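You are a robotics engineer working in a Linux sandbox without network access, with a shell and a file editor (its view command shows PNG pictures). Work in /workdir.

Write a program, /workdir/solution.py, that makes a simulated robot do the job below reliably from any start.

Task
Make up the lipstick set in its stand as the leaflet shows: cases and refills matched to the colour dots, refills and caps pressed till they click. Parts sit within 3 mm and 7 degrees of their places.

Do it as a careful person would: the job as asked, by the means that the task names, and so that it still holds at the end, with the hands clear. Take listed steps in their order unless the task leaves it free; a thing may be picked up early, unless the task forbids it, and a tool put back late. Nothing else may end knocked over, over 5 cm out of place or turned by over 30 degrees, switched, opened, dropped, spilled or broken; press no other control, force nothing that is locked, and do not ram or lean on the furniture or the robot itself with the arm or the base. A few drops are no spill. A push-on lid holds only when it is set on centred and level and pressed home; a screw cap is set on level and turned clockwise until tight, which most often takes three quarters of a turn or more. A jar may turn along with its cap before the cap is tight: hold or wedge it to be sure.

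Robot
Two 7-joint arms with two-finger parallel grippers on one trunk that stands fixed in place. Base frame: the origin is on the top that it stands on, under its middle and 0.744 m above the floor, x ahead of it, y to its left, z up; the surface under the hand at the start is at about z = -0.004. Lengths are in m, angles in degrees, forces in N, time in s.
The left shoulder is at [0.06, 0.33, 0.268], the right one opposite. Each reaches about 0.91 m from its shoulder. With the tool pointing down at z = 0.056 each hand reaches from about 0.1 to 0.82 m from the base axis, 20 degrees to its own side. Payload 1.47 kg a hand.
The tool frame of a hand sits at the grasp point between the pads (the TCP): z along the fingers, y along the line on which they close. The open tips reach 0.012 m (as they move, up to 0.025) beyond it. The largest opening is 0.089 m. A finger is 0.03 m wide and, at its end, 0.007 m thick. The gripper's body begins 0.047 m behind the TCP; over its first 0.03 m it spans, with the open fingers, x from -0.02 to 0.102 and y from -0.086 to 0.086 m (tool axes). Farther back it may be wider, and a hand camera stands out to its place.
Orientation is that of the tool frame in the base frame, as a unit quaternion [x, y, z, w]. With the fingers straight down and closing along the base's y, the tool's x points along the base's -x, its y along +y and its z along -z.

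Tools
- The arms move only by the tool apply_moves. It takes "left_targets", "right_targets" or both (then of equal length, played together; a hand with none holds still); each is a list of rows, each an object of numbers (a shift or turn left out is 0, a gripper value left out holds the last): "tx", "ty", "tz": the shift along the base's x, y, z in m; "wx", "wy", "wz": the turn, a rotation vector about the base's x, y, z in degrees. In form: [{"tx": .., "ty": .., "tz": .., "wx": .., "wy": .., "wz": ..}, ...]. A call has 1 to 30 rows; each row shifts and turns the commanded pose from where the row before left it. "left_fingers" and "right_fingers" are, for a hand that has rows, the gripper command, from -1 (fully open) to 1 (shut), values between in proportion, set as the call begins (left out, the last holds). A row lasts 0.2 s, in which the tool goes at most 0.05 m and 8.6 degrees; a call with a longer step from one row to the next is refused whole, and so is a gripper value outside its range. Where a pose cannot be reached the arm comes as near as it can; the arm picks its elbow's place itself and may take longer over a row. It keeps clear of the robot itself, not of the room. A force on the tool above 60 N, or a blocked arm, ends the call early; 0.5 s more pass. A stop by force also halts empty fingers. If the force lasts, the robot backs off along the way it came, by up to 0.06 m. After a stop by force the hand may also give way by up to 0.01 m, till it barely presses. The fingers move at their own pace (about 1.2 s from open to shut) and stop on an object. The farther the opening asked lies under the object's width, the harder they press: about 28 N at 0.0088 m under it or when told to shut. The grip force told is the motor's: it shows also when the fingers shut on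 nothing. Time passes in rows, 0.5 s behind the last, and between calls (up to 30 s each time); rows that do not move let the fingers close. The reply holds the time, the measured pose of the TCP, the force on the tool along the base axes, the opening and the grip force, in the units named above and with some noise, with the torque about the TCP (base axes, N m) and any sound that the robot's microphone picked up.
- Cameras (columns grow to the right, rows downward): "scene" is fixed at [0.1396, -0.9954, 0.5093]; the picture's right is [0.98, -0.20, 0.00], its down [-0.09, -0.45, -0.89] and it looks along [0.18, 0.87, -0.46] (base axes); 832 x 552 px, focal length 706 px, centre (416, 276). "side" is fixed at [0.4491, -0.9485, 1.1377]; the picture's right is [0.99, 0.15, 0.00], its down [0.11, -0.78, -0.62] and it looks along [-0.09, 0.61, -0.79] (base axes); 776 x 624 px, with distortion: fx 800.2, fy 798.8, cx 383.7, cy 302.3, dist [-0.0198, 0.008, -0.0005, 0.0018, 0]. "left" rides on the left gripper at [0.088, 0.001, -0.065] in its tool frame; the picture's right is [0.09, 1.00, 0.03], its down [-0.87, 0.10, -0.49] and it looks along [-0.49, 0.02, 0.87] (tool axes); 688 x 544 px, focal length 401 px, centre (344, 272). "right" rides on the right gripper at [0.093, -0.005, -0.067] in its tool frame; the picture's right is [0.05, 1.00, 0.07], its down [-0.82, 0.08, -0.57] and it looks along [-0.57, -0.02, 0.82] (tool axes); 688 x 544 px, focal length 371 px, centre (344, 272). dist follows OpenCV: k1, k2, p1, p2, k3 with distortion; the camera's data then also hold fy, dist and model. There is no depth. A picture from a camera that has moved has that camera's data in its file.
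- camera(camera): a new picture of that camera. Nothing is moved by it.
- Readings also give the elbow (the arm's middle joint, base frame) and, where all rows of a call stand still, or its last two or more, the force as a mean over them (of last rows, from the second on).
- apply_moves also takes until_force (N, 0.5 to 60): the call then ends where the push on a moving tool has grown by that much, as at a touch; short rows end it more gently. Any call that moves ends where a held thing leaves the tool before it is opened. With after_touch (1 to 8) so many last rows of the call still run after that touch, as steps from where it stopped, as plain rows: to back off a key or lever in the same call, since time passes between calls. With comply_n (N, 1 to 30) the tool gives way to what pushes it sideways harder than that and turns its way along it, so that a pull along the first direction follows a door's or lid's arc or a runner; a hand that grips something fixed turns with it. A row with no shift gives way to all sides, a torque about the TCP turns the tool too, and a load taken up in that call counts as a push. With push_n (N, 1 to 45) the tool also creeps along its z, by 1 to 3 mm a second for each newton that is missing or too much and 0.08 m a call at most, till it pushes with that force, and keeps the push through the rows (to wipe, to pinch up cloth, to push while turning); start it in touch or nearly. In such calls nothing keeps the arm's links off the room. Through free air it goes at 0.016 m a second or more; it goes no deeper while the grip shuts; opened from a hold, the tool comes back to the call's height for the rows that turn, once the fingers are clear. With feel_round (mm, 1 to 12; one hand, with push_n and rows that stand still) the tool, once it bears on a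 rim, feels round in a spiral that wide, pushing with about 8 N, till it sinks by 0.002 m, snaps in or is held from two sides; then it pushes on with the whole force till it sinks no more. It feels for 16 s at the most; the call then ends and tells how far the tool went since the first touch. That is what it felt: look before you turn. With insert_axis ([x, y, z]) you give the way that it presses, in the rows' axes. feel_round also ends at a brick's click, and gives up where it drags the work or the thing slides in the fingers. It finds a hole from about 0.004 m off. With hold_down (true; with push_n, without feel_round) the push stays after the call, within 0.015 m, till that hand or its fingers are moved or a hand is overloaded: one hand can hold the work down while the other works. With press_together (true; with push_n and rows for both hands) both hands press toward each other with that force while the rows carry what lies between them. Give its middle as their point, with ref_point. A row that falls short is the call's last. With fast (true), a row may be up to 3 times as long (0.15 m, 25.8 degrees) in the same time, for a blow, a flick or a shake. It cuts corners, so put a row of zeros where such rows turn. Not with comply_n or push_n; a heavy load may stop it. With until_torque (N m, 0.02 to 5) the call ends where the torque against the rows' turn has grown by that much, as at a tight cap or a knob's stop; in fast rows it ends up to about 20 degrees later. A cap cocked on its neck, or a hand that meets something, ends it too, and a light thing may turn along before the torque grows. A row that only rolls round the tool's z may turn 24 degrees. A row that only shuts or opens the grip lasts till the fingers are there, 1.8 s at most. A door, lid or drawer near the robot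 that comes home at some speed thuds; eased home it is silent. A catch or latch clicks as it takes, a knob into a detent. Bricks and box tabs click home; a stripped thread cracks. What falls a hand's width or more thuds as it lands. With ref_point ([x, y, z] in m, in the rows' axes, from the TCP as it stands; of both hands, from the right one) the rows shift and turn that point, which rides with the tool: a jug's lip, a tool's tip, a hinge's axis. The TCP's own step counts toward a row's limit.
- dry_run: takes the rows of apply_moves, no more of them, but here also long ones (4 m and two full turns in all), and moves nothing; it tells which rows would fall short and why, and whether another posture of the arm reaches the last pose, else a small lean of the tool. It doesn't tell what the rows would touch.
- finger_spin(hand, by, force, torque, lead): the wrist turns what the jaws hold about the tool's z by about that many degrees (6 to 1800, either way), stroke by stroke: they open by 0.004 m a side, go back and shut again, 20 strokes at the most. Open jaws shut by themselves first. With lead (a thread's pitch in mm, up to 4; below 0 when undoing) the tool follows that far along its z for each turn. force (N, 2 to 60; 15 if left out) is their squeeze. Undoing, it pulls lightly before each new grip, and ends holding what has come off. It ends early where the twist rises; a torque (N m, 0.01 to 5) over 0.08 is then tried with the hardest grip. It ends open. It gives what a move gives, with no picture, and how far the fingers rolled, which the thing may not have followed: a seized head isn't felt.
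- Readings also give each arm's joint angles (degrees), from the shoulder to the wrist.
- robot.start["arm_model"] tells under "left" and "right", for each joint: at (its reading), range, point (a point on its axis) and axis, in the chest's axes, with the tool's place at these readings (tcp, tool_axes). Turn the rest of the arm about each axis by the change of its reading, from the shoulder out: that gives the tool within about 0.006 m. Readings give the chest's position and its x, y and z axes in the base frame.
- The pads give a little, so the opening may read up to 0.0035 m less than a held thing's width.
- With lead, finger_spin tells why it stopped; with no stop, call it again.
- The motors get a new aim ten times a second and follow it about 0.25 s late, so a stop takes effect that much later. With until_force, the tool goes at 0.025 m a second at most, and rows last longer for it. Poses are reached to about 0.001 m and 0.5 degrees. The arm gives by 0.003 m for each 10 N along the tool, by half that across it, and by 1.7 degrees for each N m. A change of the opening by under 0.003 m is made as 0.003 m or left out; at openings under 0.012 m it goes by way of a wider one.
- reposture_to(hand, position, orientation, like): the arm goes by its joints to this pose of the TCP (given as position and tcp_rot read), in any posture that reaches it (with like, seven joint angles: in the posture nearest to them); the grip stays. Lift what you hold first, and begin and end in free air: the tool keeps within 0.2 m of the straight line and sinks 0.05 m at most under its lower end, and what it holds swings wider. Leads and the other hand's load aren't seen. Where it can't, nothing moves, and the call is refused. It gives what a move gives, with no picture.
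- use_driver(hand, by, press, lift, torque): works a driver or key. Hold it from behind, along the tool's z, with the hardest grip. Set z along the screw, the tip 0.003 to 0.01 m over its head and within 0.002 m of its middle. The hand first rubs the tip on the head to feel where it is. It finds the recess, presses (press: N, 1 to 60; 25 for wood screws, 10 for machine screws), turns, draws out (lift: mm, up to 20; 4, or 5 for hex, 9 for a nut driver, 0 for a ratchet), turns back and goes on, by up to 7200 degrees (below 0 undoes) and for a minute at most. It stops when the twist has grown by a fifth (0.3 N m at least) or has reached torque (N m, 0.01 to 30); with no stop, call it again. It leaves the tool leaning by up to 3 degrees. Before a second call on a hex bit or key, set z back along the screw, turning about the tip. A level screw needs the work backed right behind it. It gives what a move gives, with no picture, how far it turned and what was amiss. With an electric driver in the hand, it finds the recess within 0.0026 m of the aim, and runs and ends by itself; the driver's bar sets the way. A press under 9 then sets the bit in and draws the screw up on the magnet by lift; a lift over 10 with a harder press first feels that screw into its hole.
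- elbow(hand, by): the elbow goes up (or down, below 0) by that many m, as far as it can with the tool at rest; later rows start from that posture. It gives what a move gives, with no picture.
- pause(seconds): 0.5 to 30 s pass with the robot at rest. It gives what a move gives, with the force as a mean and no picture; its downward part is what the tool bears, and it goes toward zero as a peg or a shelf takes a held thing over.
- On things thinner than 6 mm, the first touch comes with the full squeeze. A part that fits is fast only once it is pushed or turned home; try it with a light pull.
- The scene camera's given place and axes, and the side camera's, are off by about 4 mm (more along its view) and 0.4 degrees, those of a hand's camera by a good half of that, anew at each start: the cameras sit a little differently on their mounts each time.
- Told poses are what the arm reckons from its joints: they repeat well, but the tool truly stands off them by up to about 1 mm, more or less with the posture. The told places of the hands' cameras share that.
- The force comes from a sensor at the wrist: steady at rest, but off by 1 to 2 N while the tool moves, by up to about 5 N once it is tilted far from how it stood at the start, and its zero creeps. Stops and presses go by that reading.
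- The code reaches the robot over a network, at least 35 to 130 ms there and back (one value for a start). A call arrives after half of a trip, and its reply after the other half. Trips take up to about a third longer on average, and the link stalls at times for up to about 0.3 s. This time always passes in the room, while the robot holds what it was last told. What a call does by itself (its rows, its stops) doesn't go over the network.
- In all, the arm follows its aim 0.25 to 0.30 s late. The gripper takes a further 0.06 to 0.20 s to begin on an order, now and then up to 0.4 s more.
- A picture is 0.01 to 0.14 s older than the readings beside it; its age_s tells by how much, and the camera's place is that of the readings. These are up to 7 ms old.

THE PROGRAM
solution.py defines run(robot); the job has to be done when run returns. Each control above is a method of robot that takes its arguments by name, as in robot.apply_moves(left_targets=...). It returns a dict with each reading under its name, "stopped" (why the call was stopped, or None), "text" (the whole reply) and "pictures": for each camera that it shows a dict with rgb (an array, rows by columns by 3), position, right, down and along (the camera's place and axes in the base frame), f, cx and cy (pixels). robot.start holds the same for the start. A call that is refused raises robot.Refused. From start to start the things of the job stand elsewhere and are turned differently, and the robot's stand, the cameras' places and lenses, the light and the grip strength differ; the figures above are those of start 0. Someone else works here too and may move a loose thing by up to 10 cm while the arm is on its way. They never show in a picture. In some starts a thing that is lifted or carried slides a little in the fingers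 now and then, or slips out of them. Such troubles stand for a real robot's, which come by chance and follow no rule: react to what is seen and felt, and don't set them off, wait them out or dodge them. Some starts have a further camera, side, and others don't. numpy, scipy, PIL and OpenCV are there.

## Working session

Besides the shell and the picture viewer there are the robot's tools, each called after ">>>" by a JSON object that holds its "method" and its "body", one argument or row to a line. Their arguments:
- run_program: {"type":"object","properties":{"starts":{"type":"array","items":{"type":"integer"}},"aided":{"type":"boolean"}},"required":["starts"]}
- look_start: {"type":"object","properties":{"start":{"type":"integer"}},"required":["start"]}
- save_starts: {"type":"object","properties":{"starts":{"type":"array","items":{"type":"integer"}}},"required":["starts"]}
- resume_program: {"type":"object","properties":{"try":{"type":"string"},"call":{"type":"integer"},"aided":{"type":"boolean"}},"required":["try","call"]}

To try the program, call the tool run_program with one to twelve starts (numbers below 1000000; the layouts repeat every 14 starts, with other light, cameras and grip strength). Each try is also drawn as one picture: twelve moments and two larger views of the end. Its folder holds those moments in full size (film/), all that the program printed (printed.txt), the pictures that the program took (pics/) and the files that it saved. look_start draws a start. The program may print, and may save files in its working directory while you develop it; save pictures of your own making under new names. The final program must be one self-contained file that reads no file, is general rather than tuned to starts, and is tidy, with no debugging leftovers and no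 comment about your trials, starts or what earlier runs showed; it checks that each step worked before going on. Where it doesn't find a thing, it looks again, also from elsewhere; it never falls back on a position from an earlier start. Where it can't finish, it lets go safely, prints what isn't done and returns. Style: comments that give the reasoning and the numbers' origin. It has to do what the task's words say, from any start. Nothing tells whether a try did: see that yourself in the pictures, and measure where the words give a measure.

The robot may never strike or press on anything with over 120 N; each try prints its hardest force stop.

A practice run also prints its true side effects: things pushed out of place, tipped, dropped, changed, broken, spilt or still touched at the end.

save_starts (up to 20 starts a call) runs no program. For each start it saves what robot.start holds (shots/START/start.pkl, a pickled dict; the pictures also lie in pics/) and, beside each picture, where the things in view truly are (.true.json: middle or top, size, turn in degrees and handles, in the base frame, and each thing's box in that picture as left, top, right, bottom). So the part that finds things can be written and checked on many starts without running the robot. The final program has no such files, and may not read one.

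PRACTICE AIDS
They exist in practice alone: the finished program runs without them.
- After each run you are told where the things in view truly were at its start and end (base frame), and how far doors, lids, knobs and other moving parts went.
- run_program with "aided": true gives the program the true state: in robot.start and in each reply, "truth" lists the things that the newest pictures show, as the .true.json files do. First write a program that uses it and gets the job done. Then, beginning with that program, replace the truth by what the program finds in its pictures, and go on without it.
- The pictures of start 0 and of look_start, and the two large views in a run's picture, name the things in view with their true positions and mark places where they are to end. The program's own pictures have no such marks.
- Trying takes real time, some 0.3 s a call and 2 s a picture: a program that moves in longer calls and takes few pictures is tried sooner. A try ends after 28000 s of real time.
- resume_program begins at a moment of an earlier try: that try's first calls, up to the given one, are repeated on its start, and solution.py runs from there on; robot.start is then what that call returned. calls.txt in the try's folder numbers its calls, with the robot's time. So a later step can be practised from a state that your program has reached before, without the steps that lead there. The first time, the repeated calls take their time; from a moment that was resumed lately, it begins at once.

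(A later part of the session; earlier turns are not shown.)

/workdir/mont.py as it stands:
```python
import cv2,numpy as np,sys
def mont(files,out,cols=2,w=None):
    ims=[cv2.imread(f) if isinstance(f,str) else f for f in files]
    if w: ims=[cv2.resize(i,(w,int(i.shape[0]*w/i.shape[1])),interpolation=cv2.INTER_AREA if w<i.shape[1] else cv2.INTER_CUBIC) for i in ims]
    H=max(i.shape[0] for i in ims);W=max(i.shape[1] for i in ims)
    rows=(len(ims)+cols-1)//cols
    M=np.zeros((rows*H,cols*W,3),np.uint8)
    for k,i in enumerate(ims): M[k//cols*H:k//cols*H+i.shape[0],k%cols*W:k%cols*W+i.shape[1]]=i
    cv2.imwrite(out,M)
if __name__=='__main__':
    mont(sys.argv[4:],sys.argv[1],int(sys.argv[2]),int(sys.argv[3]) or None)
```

View /workdir/v/a.png

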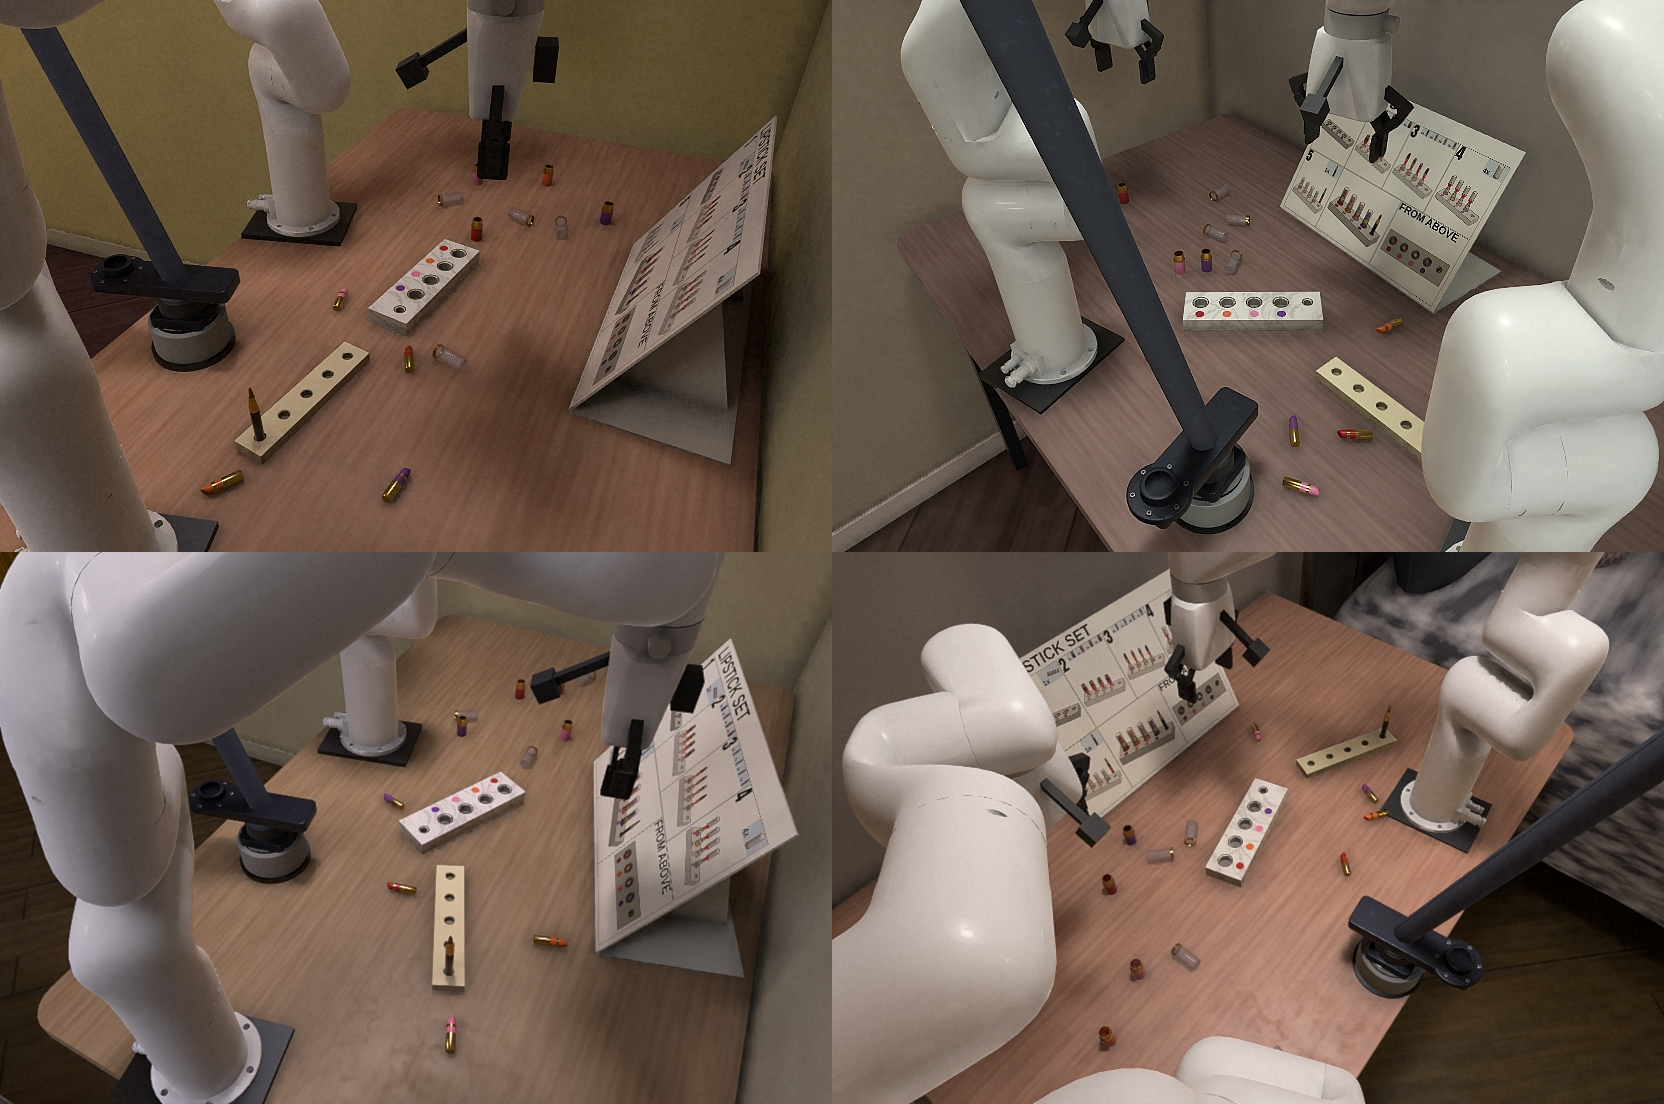

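View /workdir/v/b.png

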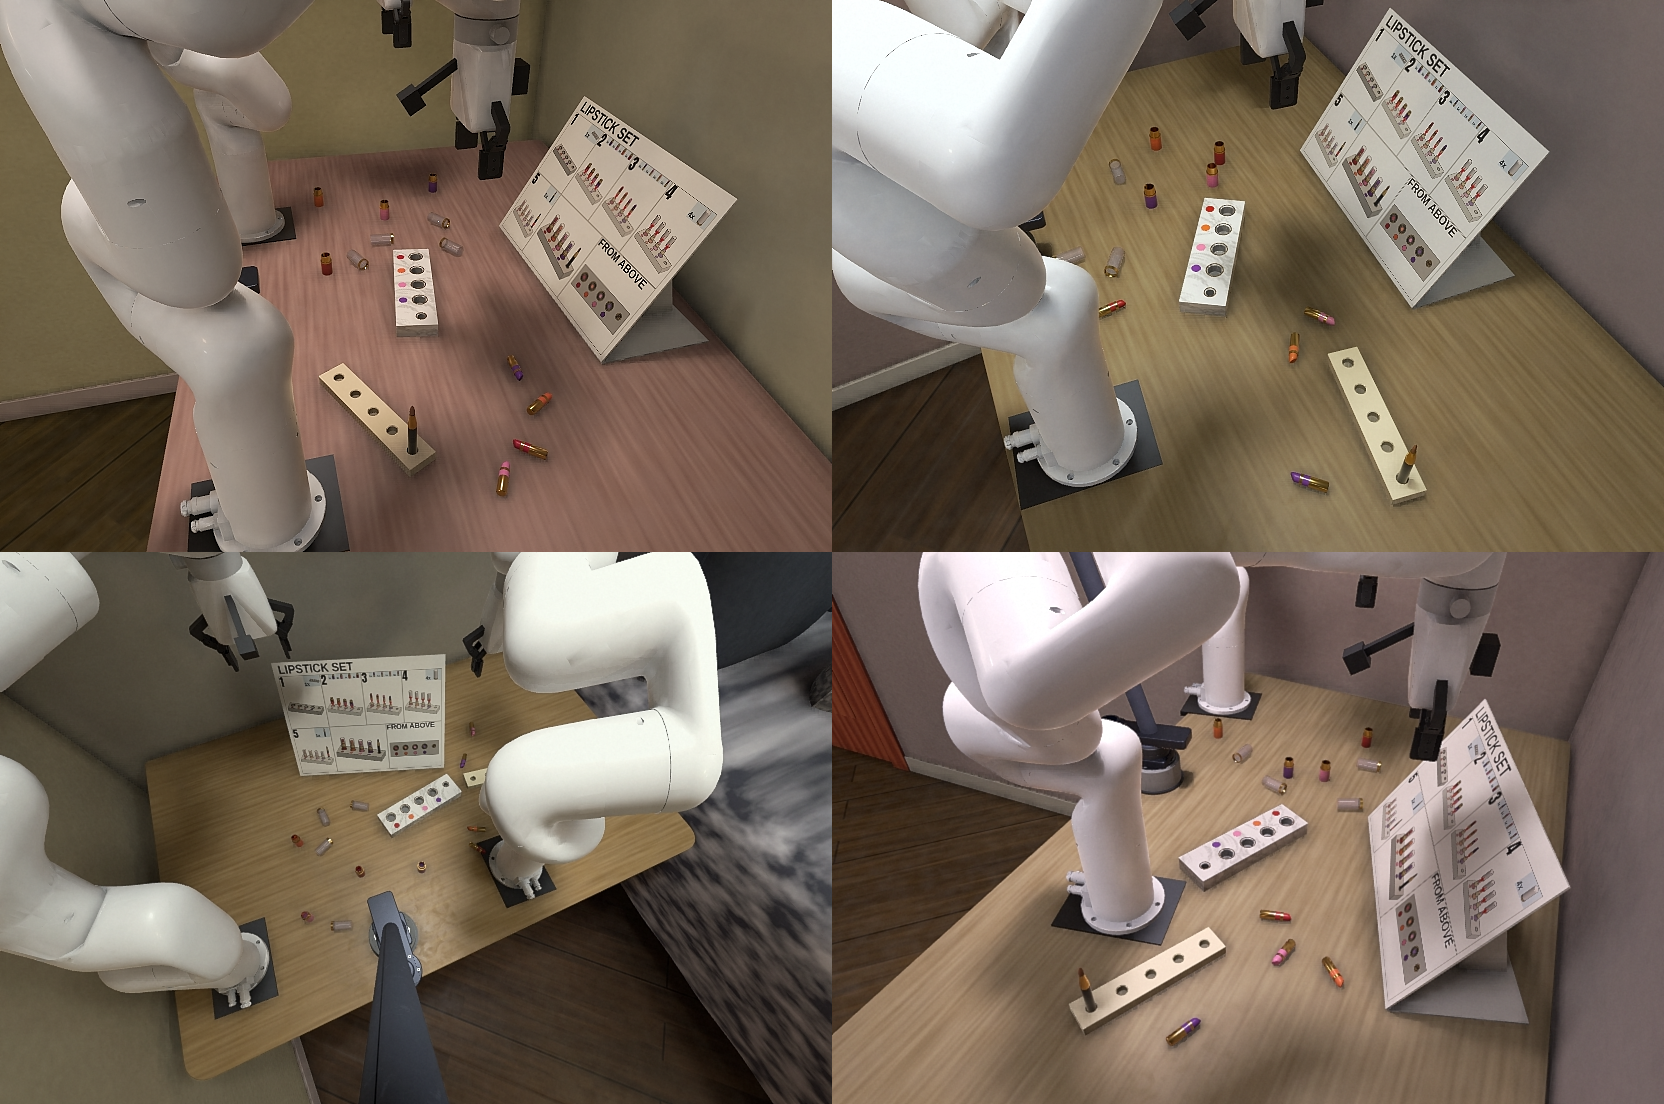

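View /workdir/v/c.png

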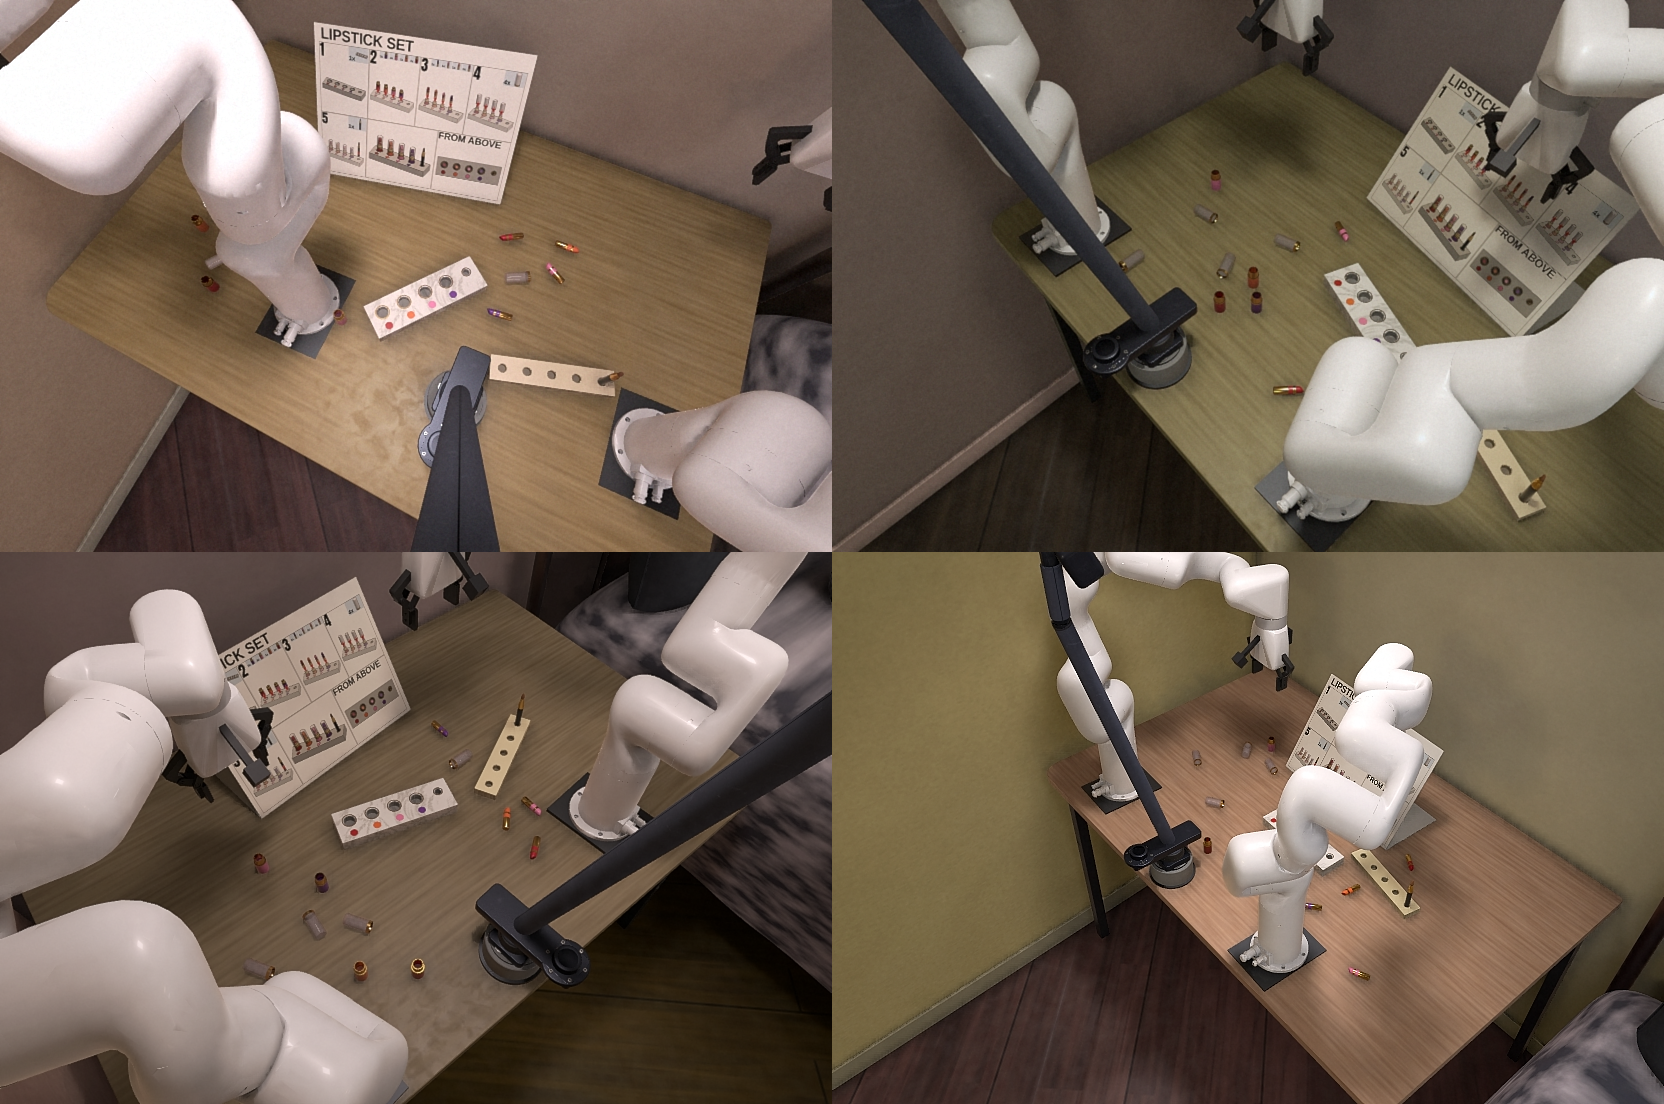

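```bash
cd /workdir; cat > base0.py <<'E'
import numpy as np, cv2, pickle, time
from scipy.spatial.transform import Rotation as Rot
DOWN=np.diag([-1.,1,-1])
def rz(a): return Rot.from_euler('z',a,degrees=True).as_matrix()
def ry(a): return Rot.from_euler('y',a,degrees=True).as_matrix()
def rx(a): return Rot.from_euler('x',a,degrees=True).as_matrix()
class B:
    def __init__(s,robot):
        s.r=robot; s.st=robot.start; s.n=0
        s.cam={}
        for h in ('left','right'):
            if h in robot.start.get('pictures',{}):
                c=robot.start['pictures'][h]; p,R=s.pose(h)
                s.cam[h]=(R.T@(c['position']-p),R.T@np.array([c['right'],c['down'],c['along']]).T)
    def pose(s,h): return np.array(s.st[h+'_position']),Rot.from_quat(s.st[h+'_tcp_rot']).as_matrix()
    def go(s,h,p,R,v=0.045,w=8,**kw):
        p0,R0=s.pose(h); d=np.array(p)-p0; rv=Rot.from_matrix(R@R0.T).as_rotvec(degrees=True)
        n=int(max(1,np.ceil(np.linalg.norm(d)/v),np.ceil(np.linalg.norm(rv)/w)))
        row=dict(zip(('tx','ty','tz','wx','wy','wz'),map(float,np.r_[d,rv]/n)))
        while n>0:
            t=time.time()
            s.st=s.r.apply_moves(**{h+'_targets':[row]*min(n,30)},**kw); n-=30
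            p1,R1=s.pose(h)
            print('go',h,np.round(p,4),'err',np.round((p1-p)*1000,1),round(np.linalg.norm(Rot.from_matrix(R@R1.T).as_rotvec(degrees=True)),2),s.st['stopped'],s.st[h+'_joint angles'],list(s.st.get('pictures',{})),round(time.time()-t,2))
    def pic(s,c,name):
        t=time.time()
        r=s.r.camera(camera=c); pickle.dump(r,open(name+'.pkl','wb')); cv2.imwrite(name+'.png',r['pictures'][c]['rgb'][:,:,::-1]); print('pic',name,round(time.time()-t,2)); return r
    def view(s,h,target,R,dist):
        o,C=s.cam[h]; return np.array(target)-R@C[:,2]*dist-R@o
E
cp base0.py solution.py; cat >> solution.py <<'E'
def run(robot):
    b=B(robot)
    print(robot.start.get('truth'))
    print([a for a in dir(robot) if not a.startswith('_')])
    b.go('left',[0.35,0.3,0.3],DOWN)
    print(b.st['text']); print(b.st.keys())
    h='right'
    R=ry(-15)@DOWN
    b.go(h,b.view(h,[0.6,-0.142,0.16],R,0.30),R); r=b.pic(h,'leaf0'); print(r['text'],r.keys())
    b.go(h,b.view(h,[0.62,-0.10,0.2],R,0.19),R); b.pic(h,'leaf1')
    b.go(h,b.view(h,[0.62,-0.22,0.2],R,0.19),R); b.pic(h,'leaf2')
    b.go(h,b.view(h,[0.575,-0.22,0.1],R,0.19),R); b.pic(h,'leaf3')
    b.go(h,b.view(h,[0.575,-0.08,0.1],R,0.19),R); b.pic(h,'leaf4')
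    R=DOWN
    b.go(h,[0.3,-0.145,0.12],R); b.pic(h,'stand0')
    b.go(h,[0.29,-0.145,0.06],R); b.pic(h,'stand1')
    b.go(h,[0.355,-0.252,0.035],R); b.pic(h,'refill0')
    b.go(h,[0.242,-0.306,0.045],R); b.pic(h,'cap0')
    b.go(h,[0.301,-0.387,0.035],R); b.pic(h,'refill1');b.pic('scene','scene1')
    b.go(h,[0.41,-0.485,0.03],R); b.pic(h,'refill2');b.pic('scene','scene2')
    b.go(h,[0.41,-0.485,0.15],R)
    b.go(h,[0.3,-0.55,0.17],rz(-90)@R);b.pic('scene','scene3');b.pic(h,'brush0')
    b.go(h,[0.3,-0.55,0.17],rz(-90)@R,right_fingers=0.5);b.pic('scene','scene4');b.pic(h,'brush1'); print(b.st['text'])
    b.go(h,[0.3,-0.55,0.17],rz(-90)@R,right_fingers=1);b.pic('scene','scene5');b.pic(h,'brush2'); print(b.st['text'])
    h='left'
    b.go(h,[0.27,0.032,0.065],R); b.pic(h,'case0')
    b.go(h,[0.22,0.032,0.065],R); b.pic(h,'case1')
E
```

```text
(no output)
```

>>> {"method": "run_program", "body": {
  "starts": [0],
  "aided": true
}}

```text
start 0: the program ran to its end; ended at 35 s after 39 calls; force stops 0; side effects: none; picture: runs/002_start0/film.png
truly, at the start (base frame, m): lipstick case middle [0.288, 0.032, 0.016], turned -119.0 degrees; lipstick case middle [0.145, 0.043, 0.016], turned 52.0 degrees; lipstick case middle [0.101, -0.001, 0.016], turned -143.0 degrees; lipstick case middle [0.057, 0.204, 0.016], turned -54.0 degrees; lip brush middle [0.258, -0.538, 0.046], turned 173.0 degrees; lipstick refill middle [0.355, -0.252, 0.003], turned 49.0 degrees; clear lipstick cap middle [0.242, -0.306, 0.007], turned -134.0 degrees; lipstick refill middle [0.301, -0.387, 0.003], turned 124.0 degrees; clear lipstick cap middle [0.332, 0.03, 0.007], turned 108.0 degrees; lipstick refill middle [0.128, -0.067, 0.003], turned 11.0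 degrees; clear lipstick cap middle [0.196, 0.044, 0.007], turned -28.0 degrees; lipstick refill middle [0.41, -0.485, 0.003], turned 111.0 degrees; clear lipstick cap middle [0.235, 0.221, 0.007], turned 83.0 degrees; lipstick stand middle [0.276, -0.145, 0.008], turned -118.0 degrees; lipstick leaflet middle [0.615, -0.142, 0.12], turned -88.0 degrees
truly, at the end (base frame, m): lipstick case middle [0.288, 0.032, 0.016], turned -119.0 degrees; lipstick case middle [0.145, 0.043, 0.016], turned 52.0 degrees; lipstick case middle [0.101, -0.001, 0.016], turned -143.0 degrees; lipstick case middle [0.057, 0.204, 0.016], turned -54.0 degrees; lip brush middle [0.258, -0.538, 0.046], turned 173.0 degrees; lipstick refill middle [0.355, -0.252, 0.003], turned 49.0 degrees; clear lipstick cap middle [0.242, -0.306, 0.007], turned -134.0 degrees; lipstick refill middle [0.301, -0.387, 0.003], turned 124.0 degrees; clear lipstick cap middle [0.332, 0.03, 0.007], turned 108.0 degrees; lipstick refill middle [0.128, -0.067, 0.003], turned 11.0 degrees; clear lipstick cap middle [0.196, 0.044, 0.007], turned -28.0 degrees; lipstick refill middle [0.41, -0.485, 0.003], turned 111.0 degrees; clear lipstick cap middle [0.235, 0.221, 0.007], turned 83.0 degrees; lipstick stand middle [0.276, -0.145, 0.008], turned -118.0 degrees; refill holder middle [0.222, -0.464, 0.004], turned -64.0 degrees; lipstick leaflet middle [0.615, -0.142, 0.12], turned -88.0 degrees
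 0.41  -0.485  0.15 ] err [0.2 0.4 0.3] 0.49 None [59.7, -51.1, -74.3, 137.9, -52.6, 70.7, -163.4] [] 0.57
go right [ 0.3  -0.55  0.17] err [-0.3 -0.6 -1. ] 0.23 None [22.3, -48.0, -58.6, 147.4, -42.5, 69.0, -97.2] [] 1.2
pic scene3 0.61
pic brush0 0.51
go right [ 0.3  -0.55  0.17] err [ 0.  -0.3  1.2] 0.3 None [22.3, -48.0, -58.3, 147.3, -42.4, 69.3, -97.3] [] 0.54
pic scene4 0.62
pic brush1 0.53
clock: 29.4
left_position: [0.3689, 0.1472, 0.3292]
left_tcp_rot: [0.01, 1.0, 0.008, -0.001]
left_contact_force: [0.2, 0.0, -0.2]
left_moment: [0.0, 0.03, 0.0]
left_grip_width: 0.0888
left_gripper_force: 0.2
left_joint angles: [44.5, -23.3, -10.8, 122.5, -5.0, 81.1, -145.8]
left_elbow: [0.0181, 0.385, 0.558]
right_position: [0.3, -0.5503, 0.1712]
right_tcp_rot: [0.706, 0.708, 0.002, 0.001]
right_contact_force: [0.0, 0.0, 0.2]
right_moment: [0.0, 0.0, 0.0]
right_grip_width: 0.022
right_gripper_force: 0.0
right_joint angles: [22.3, -48.0, -58.3, 147.3, -42.4, 69.3, -97.3]
right_elbow: [-0.108, -0.4472, 0.484]
right joints allow a turn about the tool's z of: [310.0, -90.0]
chest position: [0.0, -0.0001, 0.2681]
chest axes: [[1.0, 0.0, 0.0], [0.0, 1.0, 0.0], [0.0, 0.0, 1.0]]
hardest press of base, trunk or arm so far: 84 N
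stops so far: 1
go right [ 0.3  -0.55  0.17] err [ 0.6  0.5 -0.2] 0.4 None [22.7, -47.5, -58.5, 147.1, -42.2, 69.4, -97.2] [] 0.56
pic scene5 0.59
pic brush2 0.5
clock: 31.2
left_position: [0.3689, 0.1472, 0.3292]
left_tcp_rot: [0.01, 1.0, 0.008, -0.001]
left_contact_force: [0.1, 0.0, -0.3]
left_moment: [0.0, 0.01, 0.0]
left_grip_width: 0.0888
left_gripper_force: 0.1
left_joint angles: [44.5, -23.3, -10.8, 122.5, -5.0, 81.1, -145.8]
left_elbow: [0.0181, 0.385, 0.558]
right_position: [0.3006, -0.5495, 0.1698]
right_tcp_rot: [0.706, 0.708, -0.001, -0.003]
right_contact_force: [0.2, -0.1, 0.2]
right_moment: [0.01, 0.01, 0.0]
right_grip_width: 0.0
right_gripper_force: 21.7
right_joint angles: [22.7, -47.5, -58.5, 147.1, -42.2, 69.4, -97.2]
right_elbow: [-0.105, -0.4479, 0.486]
right joints allow a turn about the tool's z of: [310.0, -90.0]
chest position: [0.0, -0.0001, 0.2681]
chest axes: [[1.0, 0.0, 0.0], [0.0, 1.0, 0.0], [0.0, 0.0, 1.0]]
hardest press of base, trunk or arm so far: 84 N
stops so far: 1
go left [0.27  0.032 0.065] err [-0.4  0.2  0.6] 0.11 None [52.5, -2.0, 2.3, 150.3, 0.1, 31.8, -125.1] [] 0.84
pic case0 0.54
go left [0.22  0.032 0.065] err [ 0.7 -0.2  0. ] 0.34 None [55.6, -6.6, 6.3, 155.5, 1.3, 30.8, -119.5] [] 0.46
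pic case1 0.52
```

```bash
cd /workdir; ls -R runs/002_start0 | head -80; cut -c1-400 runs/002_start0/printed.txt | head -80; cat runs/002_start0/calls.txt | head -5 | cut -c1-300
```

```text
runs/002_start0:
brush0.pkl
brush0.png
brush1.pkl
brush1.png
brush2.pkl
brush2.png
calls.txt
cap0.pkl
cap0.png
case0.pkl
case0.png
case1.pkl
case1.png
film
film.png
leaf0.pkl
leaf0.png
leaf1.pkl
leaf1.png
leaf2.pkl
leaf2.png
leaf3.pkl
leaf3.png
leaf4.pkl
leaf4.png
pics
printed.txt
refill0.pkl
refill0.png
refill1.pkl
refill1.png
refill2.pkl
refill2.png
scene1.pkl
scene1.png
scene2.pkl
scene2.png
scene3.pkl
scene3.png
scene4.pkl
scene4.png
scene5.pkl
scene5.png
solution.py
stand0.pkl
stand0.png
stand1.pkl
stand1.png

runs/002_start0/film:
00_0s.png
01_6s.png
02_13s.png
03_13s.png
04_19s.png
05_20s.png
06_23s.png
07_28s.png
08_30s.png
09_30s.png
10_31s.png
11_35s.png

runs/002_start0/pics:
000_left.json
000_left.png
000_right.json
000_right.png
000_scene.json
000_scene.png
000_side.json
000_side.png
003_right.json
003_right.png
005_right.json
005_right.png
008_right.json
008_right.png
010_right.json
[{'name': 'lipstick case', 'centre': [0.288, 0.032, 0.016], 'size': [0.02, 0.02, 0.039], 'yaw': -119.0, 'tilt': 0, 'foot_top_z': [-0.004, 0.036]}, {'name': 'lipstick case', 'centre': [0.145, 0.043, 0.016], 'size': [0.02, 0.02, 0.039], 'yaw': 52.0, 'tilt': 0, 'foot_top_z': [-0.004, 0.036]}, {'name': 'lipstick case', 'centre': [0.101, -0.001, 0.016], 'size': [0.02, 0.02, 0.039], 'yaw': -143.0, 'tilt
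['Refused', 'start']
go left [0.35 0.3  0.3 ] err [  19.  -152.7   29.2] 1.63 stopped in row 3 (left hand): the arm was blocked (forearm on something outside); the commanded pose is now the measured one [44.5, -23.3, -10.7, 122.5, -5.0, 81.1, -145.9] [] 0.73
clock: 1.9
left_position: [0.369, 0.1473, 0.3292]
left_tcp_rot: [0.011, 1.0, 0.009, -0.001]
left_contact_force: [0.0, 0.0, 0.0]
left_moment: [0.0, 0.0, 0.0]
left_grip_width: 0.0888
left_gripper_force: 0.0
left_joint angles: [44.5, -23.3, -10.7, 122.5, -5.0, 81.1, -145.9]
left_elbow: [0.0181, 0.385, 0.558]
right_position: [0.3507, -0.1739, 0.3348]
right_tcp_rot: [0.0, 1.0, 0.0, 0.0]
right_contact_force: [-0.1, -0.1, 0.0]
right_moment: [0.01, -0.02, 0.01]
right_grip_width: 0.0888
right_gripper_force: 0.1
right_joint angles: [61.2, -32.6, -24.3, 126.1, -12.9, 84.3, -138.3]
right_elbow: [0.0221, -0.443, 0.5411]
left joints allow a turn about the tool's z of: [30.0, -360.0]
the left forearm leant on something, up to 112 N
chest position: [0.0, -0.0001, 0.2681]
chest axes: [[1.0, 0.0, 0.0], [0.0, 1.0, 0.0], [0.0, 0.0, 1.0]]
hardest press of base, trunk or arm so far: 84 N
stops so far: 1
stopped in row 3 (left hand): the arm was blocked (forearm on something outside); the commanded pose is now the measured one
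dict_keys(['stopped', 'text', 'clock', 'left_position', 'left_tcp_rot', 'left_contact_force', 'left_moment', 'left_grip_width', 'left_gripper_force', 'left_joint angles', 'left_elbow', 'right_position', 'right_tcp_rot', 'right_contact_force', 'right_moment', 'right_grip_width', 'right_gripper_force', 'right_joint angles', 'right_elbow', "left joints allow a turn about the tool's z of", 'the left f
go right [ 0.4766 -0.1306  0.3127] err [-0.4 -0.2 -0.3] 0.45 None [61.0, -15.6, -28.7, 120.8, -17.6, 61.6, -140.7] [] 0.49
pic leaf0 0.54
taken dict_keys(['stopped', 'text', 'taken', 'truth', 'pictures'])
go right [ 0.5808 -0.0912  0.2819] err [ 1.   0.3 -0. ] 0.21 None [57.8, 9.6, -33.3, 102.5, -1.3, 55.6, -153.9] [] 0.57
pic leaf1 0.42
go right [ 0.5808 -0.2112  0.2819] err [-1.   0.4 -0.4] 0.46 None [50.8, -0.5, -36.6, 113.1, -4.6, 52.4, -163.6] [] 0.5
pic leaf2 0.49
go right [ 0.5358 -0.2112  0.1819] err [ 0.3 -0.6  0.2] 0.13 None [50.0, -2.3, -34.8, 131.8, -8.8, 35.8, -158.4] [] 0.52
pic leaf3 0.42
go right [ 0.5358 -0.0712  0.1819] err [-0.1 -0.8  1. ] 0.13 None [62.5, 9.4, -32.9, 119.3, -3.8, 40.0, -146.8] [] 0.9
pic leaf4 0.45
go right [ 0.3   -0.145  0.12 ] err [ 0.4  0.6 -0.8] 0.32 None [62.9, -25.4, -26.9, 158.5, -15.3, 45.5, -130.8] [] 0.99
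pic stand0 0.57
go right [ 0.29  -0.145  0.06 ] err [ 0.6 -0.4  0.2] 0.23 None [64.3, -15.3, -28.6, 163.4, -14.6, 31.0, -130.8] [] 0.45
pic stand1 0.43
go right [ 0.355 -0.252  0.035] err [-1.3  1.3 -0.4] 0.26 None [56.3, -8.2, -44.3, 162.4, -14.6, 24.1, -154.4] [] 0.83
pic refill0 0.5
go right [ 0.242 -0.306  0.045] err [1.  0.8 0.2] 0.36 None [44.4, -60.9, -63.7, 180.9, -63.9, 60.3, -134.8] [] 0.93
pic cap0 0.54
go right [ 0.301 -0.387  0.035] err [-0.3 -1.5  0.1] 0.41 None [49.0, -52.0, -79.7, 167.1, -70.0, 55.6, -146.7] [] 0.49
pic refill1 0.43
pic scene1 0.5
go right [ 0.41  -0.485  0.03 ] err [-0.8 -0.4  0.1] 0.34 None [71.7, -51.1, -98.4, 141.4, -69.0, 56.0, -156.3] [] 0.82
pic refill2 0.42
pic scene2 0.49
go right [ 0.41  -0.485  0.15 ] err [0.2 0.4 0.3] 0.49 None [59.7, -51.1, -74.3, 137.9, -52.6, 70.7, -163.4] [] 0.57
go right [ 0.3  -0.55  0.17] err [-0.3 -0.6 -1. ] 0.23 None [22.3, -48.0, -58.6, 147.4, -42.5, 69.0, -97.2] [] 1.2
pic scene3 0.61
pic brush0 0.51
go right [ 0.3  -0.55  0.17] err [ 0.  -0.3  1.2] 0.3 None [22.3, -48.0, -58.3, 147.3, -42.4, 69.3, -97.3] [] 0.54
pic scene4 0.62
pic brush1 0.53
clock: 29.4
left_position: [0.3689, 0.1472, 0.3292]
left_tcp_rot: [0.01, 1.0, 0.008, -0.001]
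left_contact_force: [0.2, 0.0, -0.2]
left_moment: [0.0, 0.03, 0.0]
left_grip_width: 0.0888
left_gripper_force: 0.2
left_joint angles: [44.5, -23.3, -10.8, 122.5, -5.0, 81.1, -145.8]
left_elbow: [0.0181, 0.385, 0.558]
right_position: [0.3, -0.5503, 0.1712]
right_tcp_rot: [0.706, 0.708, 0.002, 0.001]
right_contact_force: [0.0, 0.0, 0.2]
right_moment: [0.0, 0.0, 0.0]
right_grip_width: 0.022
right_gripper_force: 0.0
right_joint angles: [22.3, -48.0, -58.3, 147.3, -42.4, 69.3, -97.3]
right_elbow: [-0.108, -0.4472, 0.484]
right joints allow a turn about the tool's z of: [310.0, -90.0]
chest position: [0.0, -0.0001, 0.2681]
chest axes: [[1.0, 0.0, 0.0], [0.0, 1.0, 0.0], [0.0, 0.0, 1.0]]
1 1.9 s apply_moves
2 3.2 s apply_moves
3 3.4 s camera
4 4.8 s apply_moves
5 4.9 s camera
```

View /workdir/runs/002_start0/film.png

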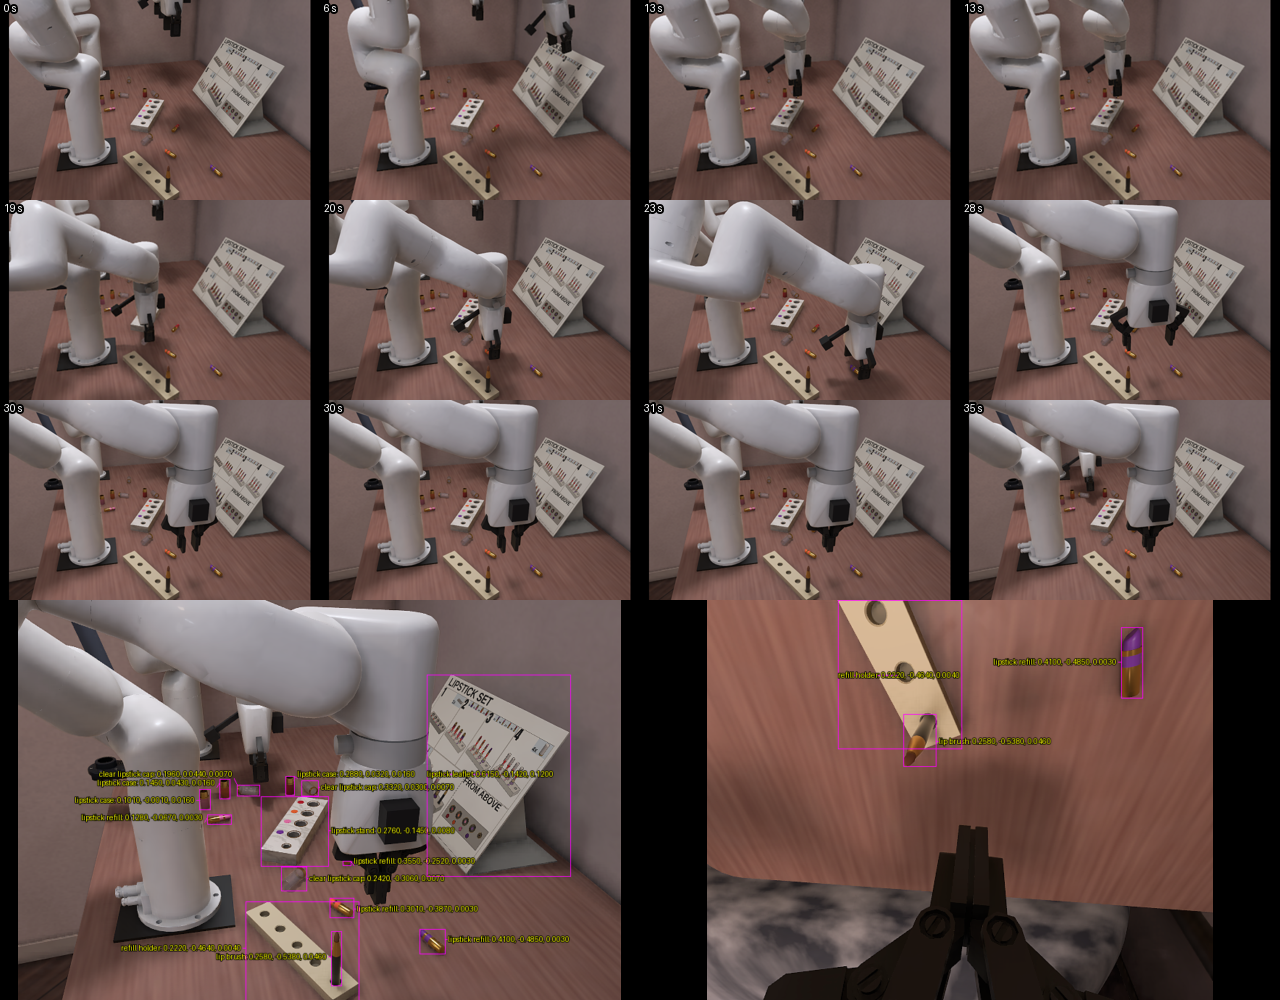

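```bash
cd /workdir; python3 -c "
from mont import *
d='runs/002_start0/'
mont([cv2.imread(d+f'leaf{i}.png')[::-1,::-1] for i in (1,2,4,3)],'v/a.png',2,900)
mont([d+n+'.png' for n in ('stand0','stand1','refill0','cap0','refill1','refill2')],'v/b.png',3)
mont([d+n+'.png' for n in ('brush0','brush1','case0','case1')],'v/c.png',2)
"
```

```text
(no output)
```

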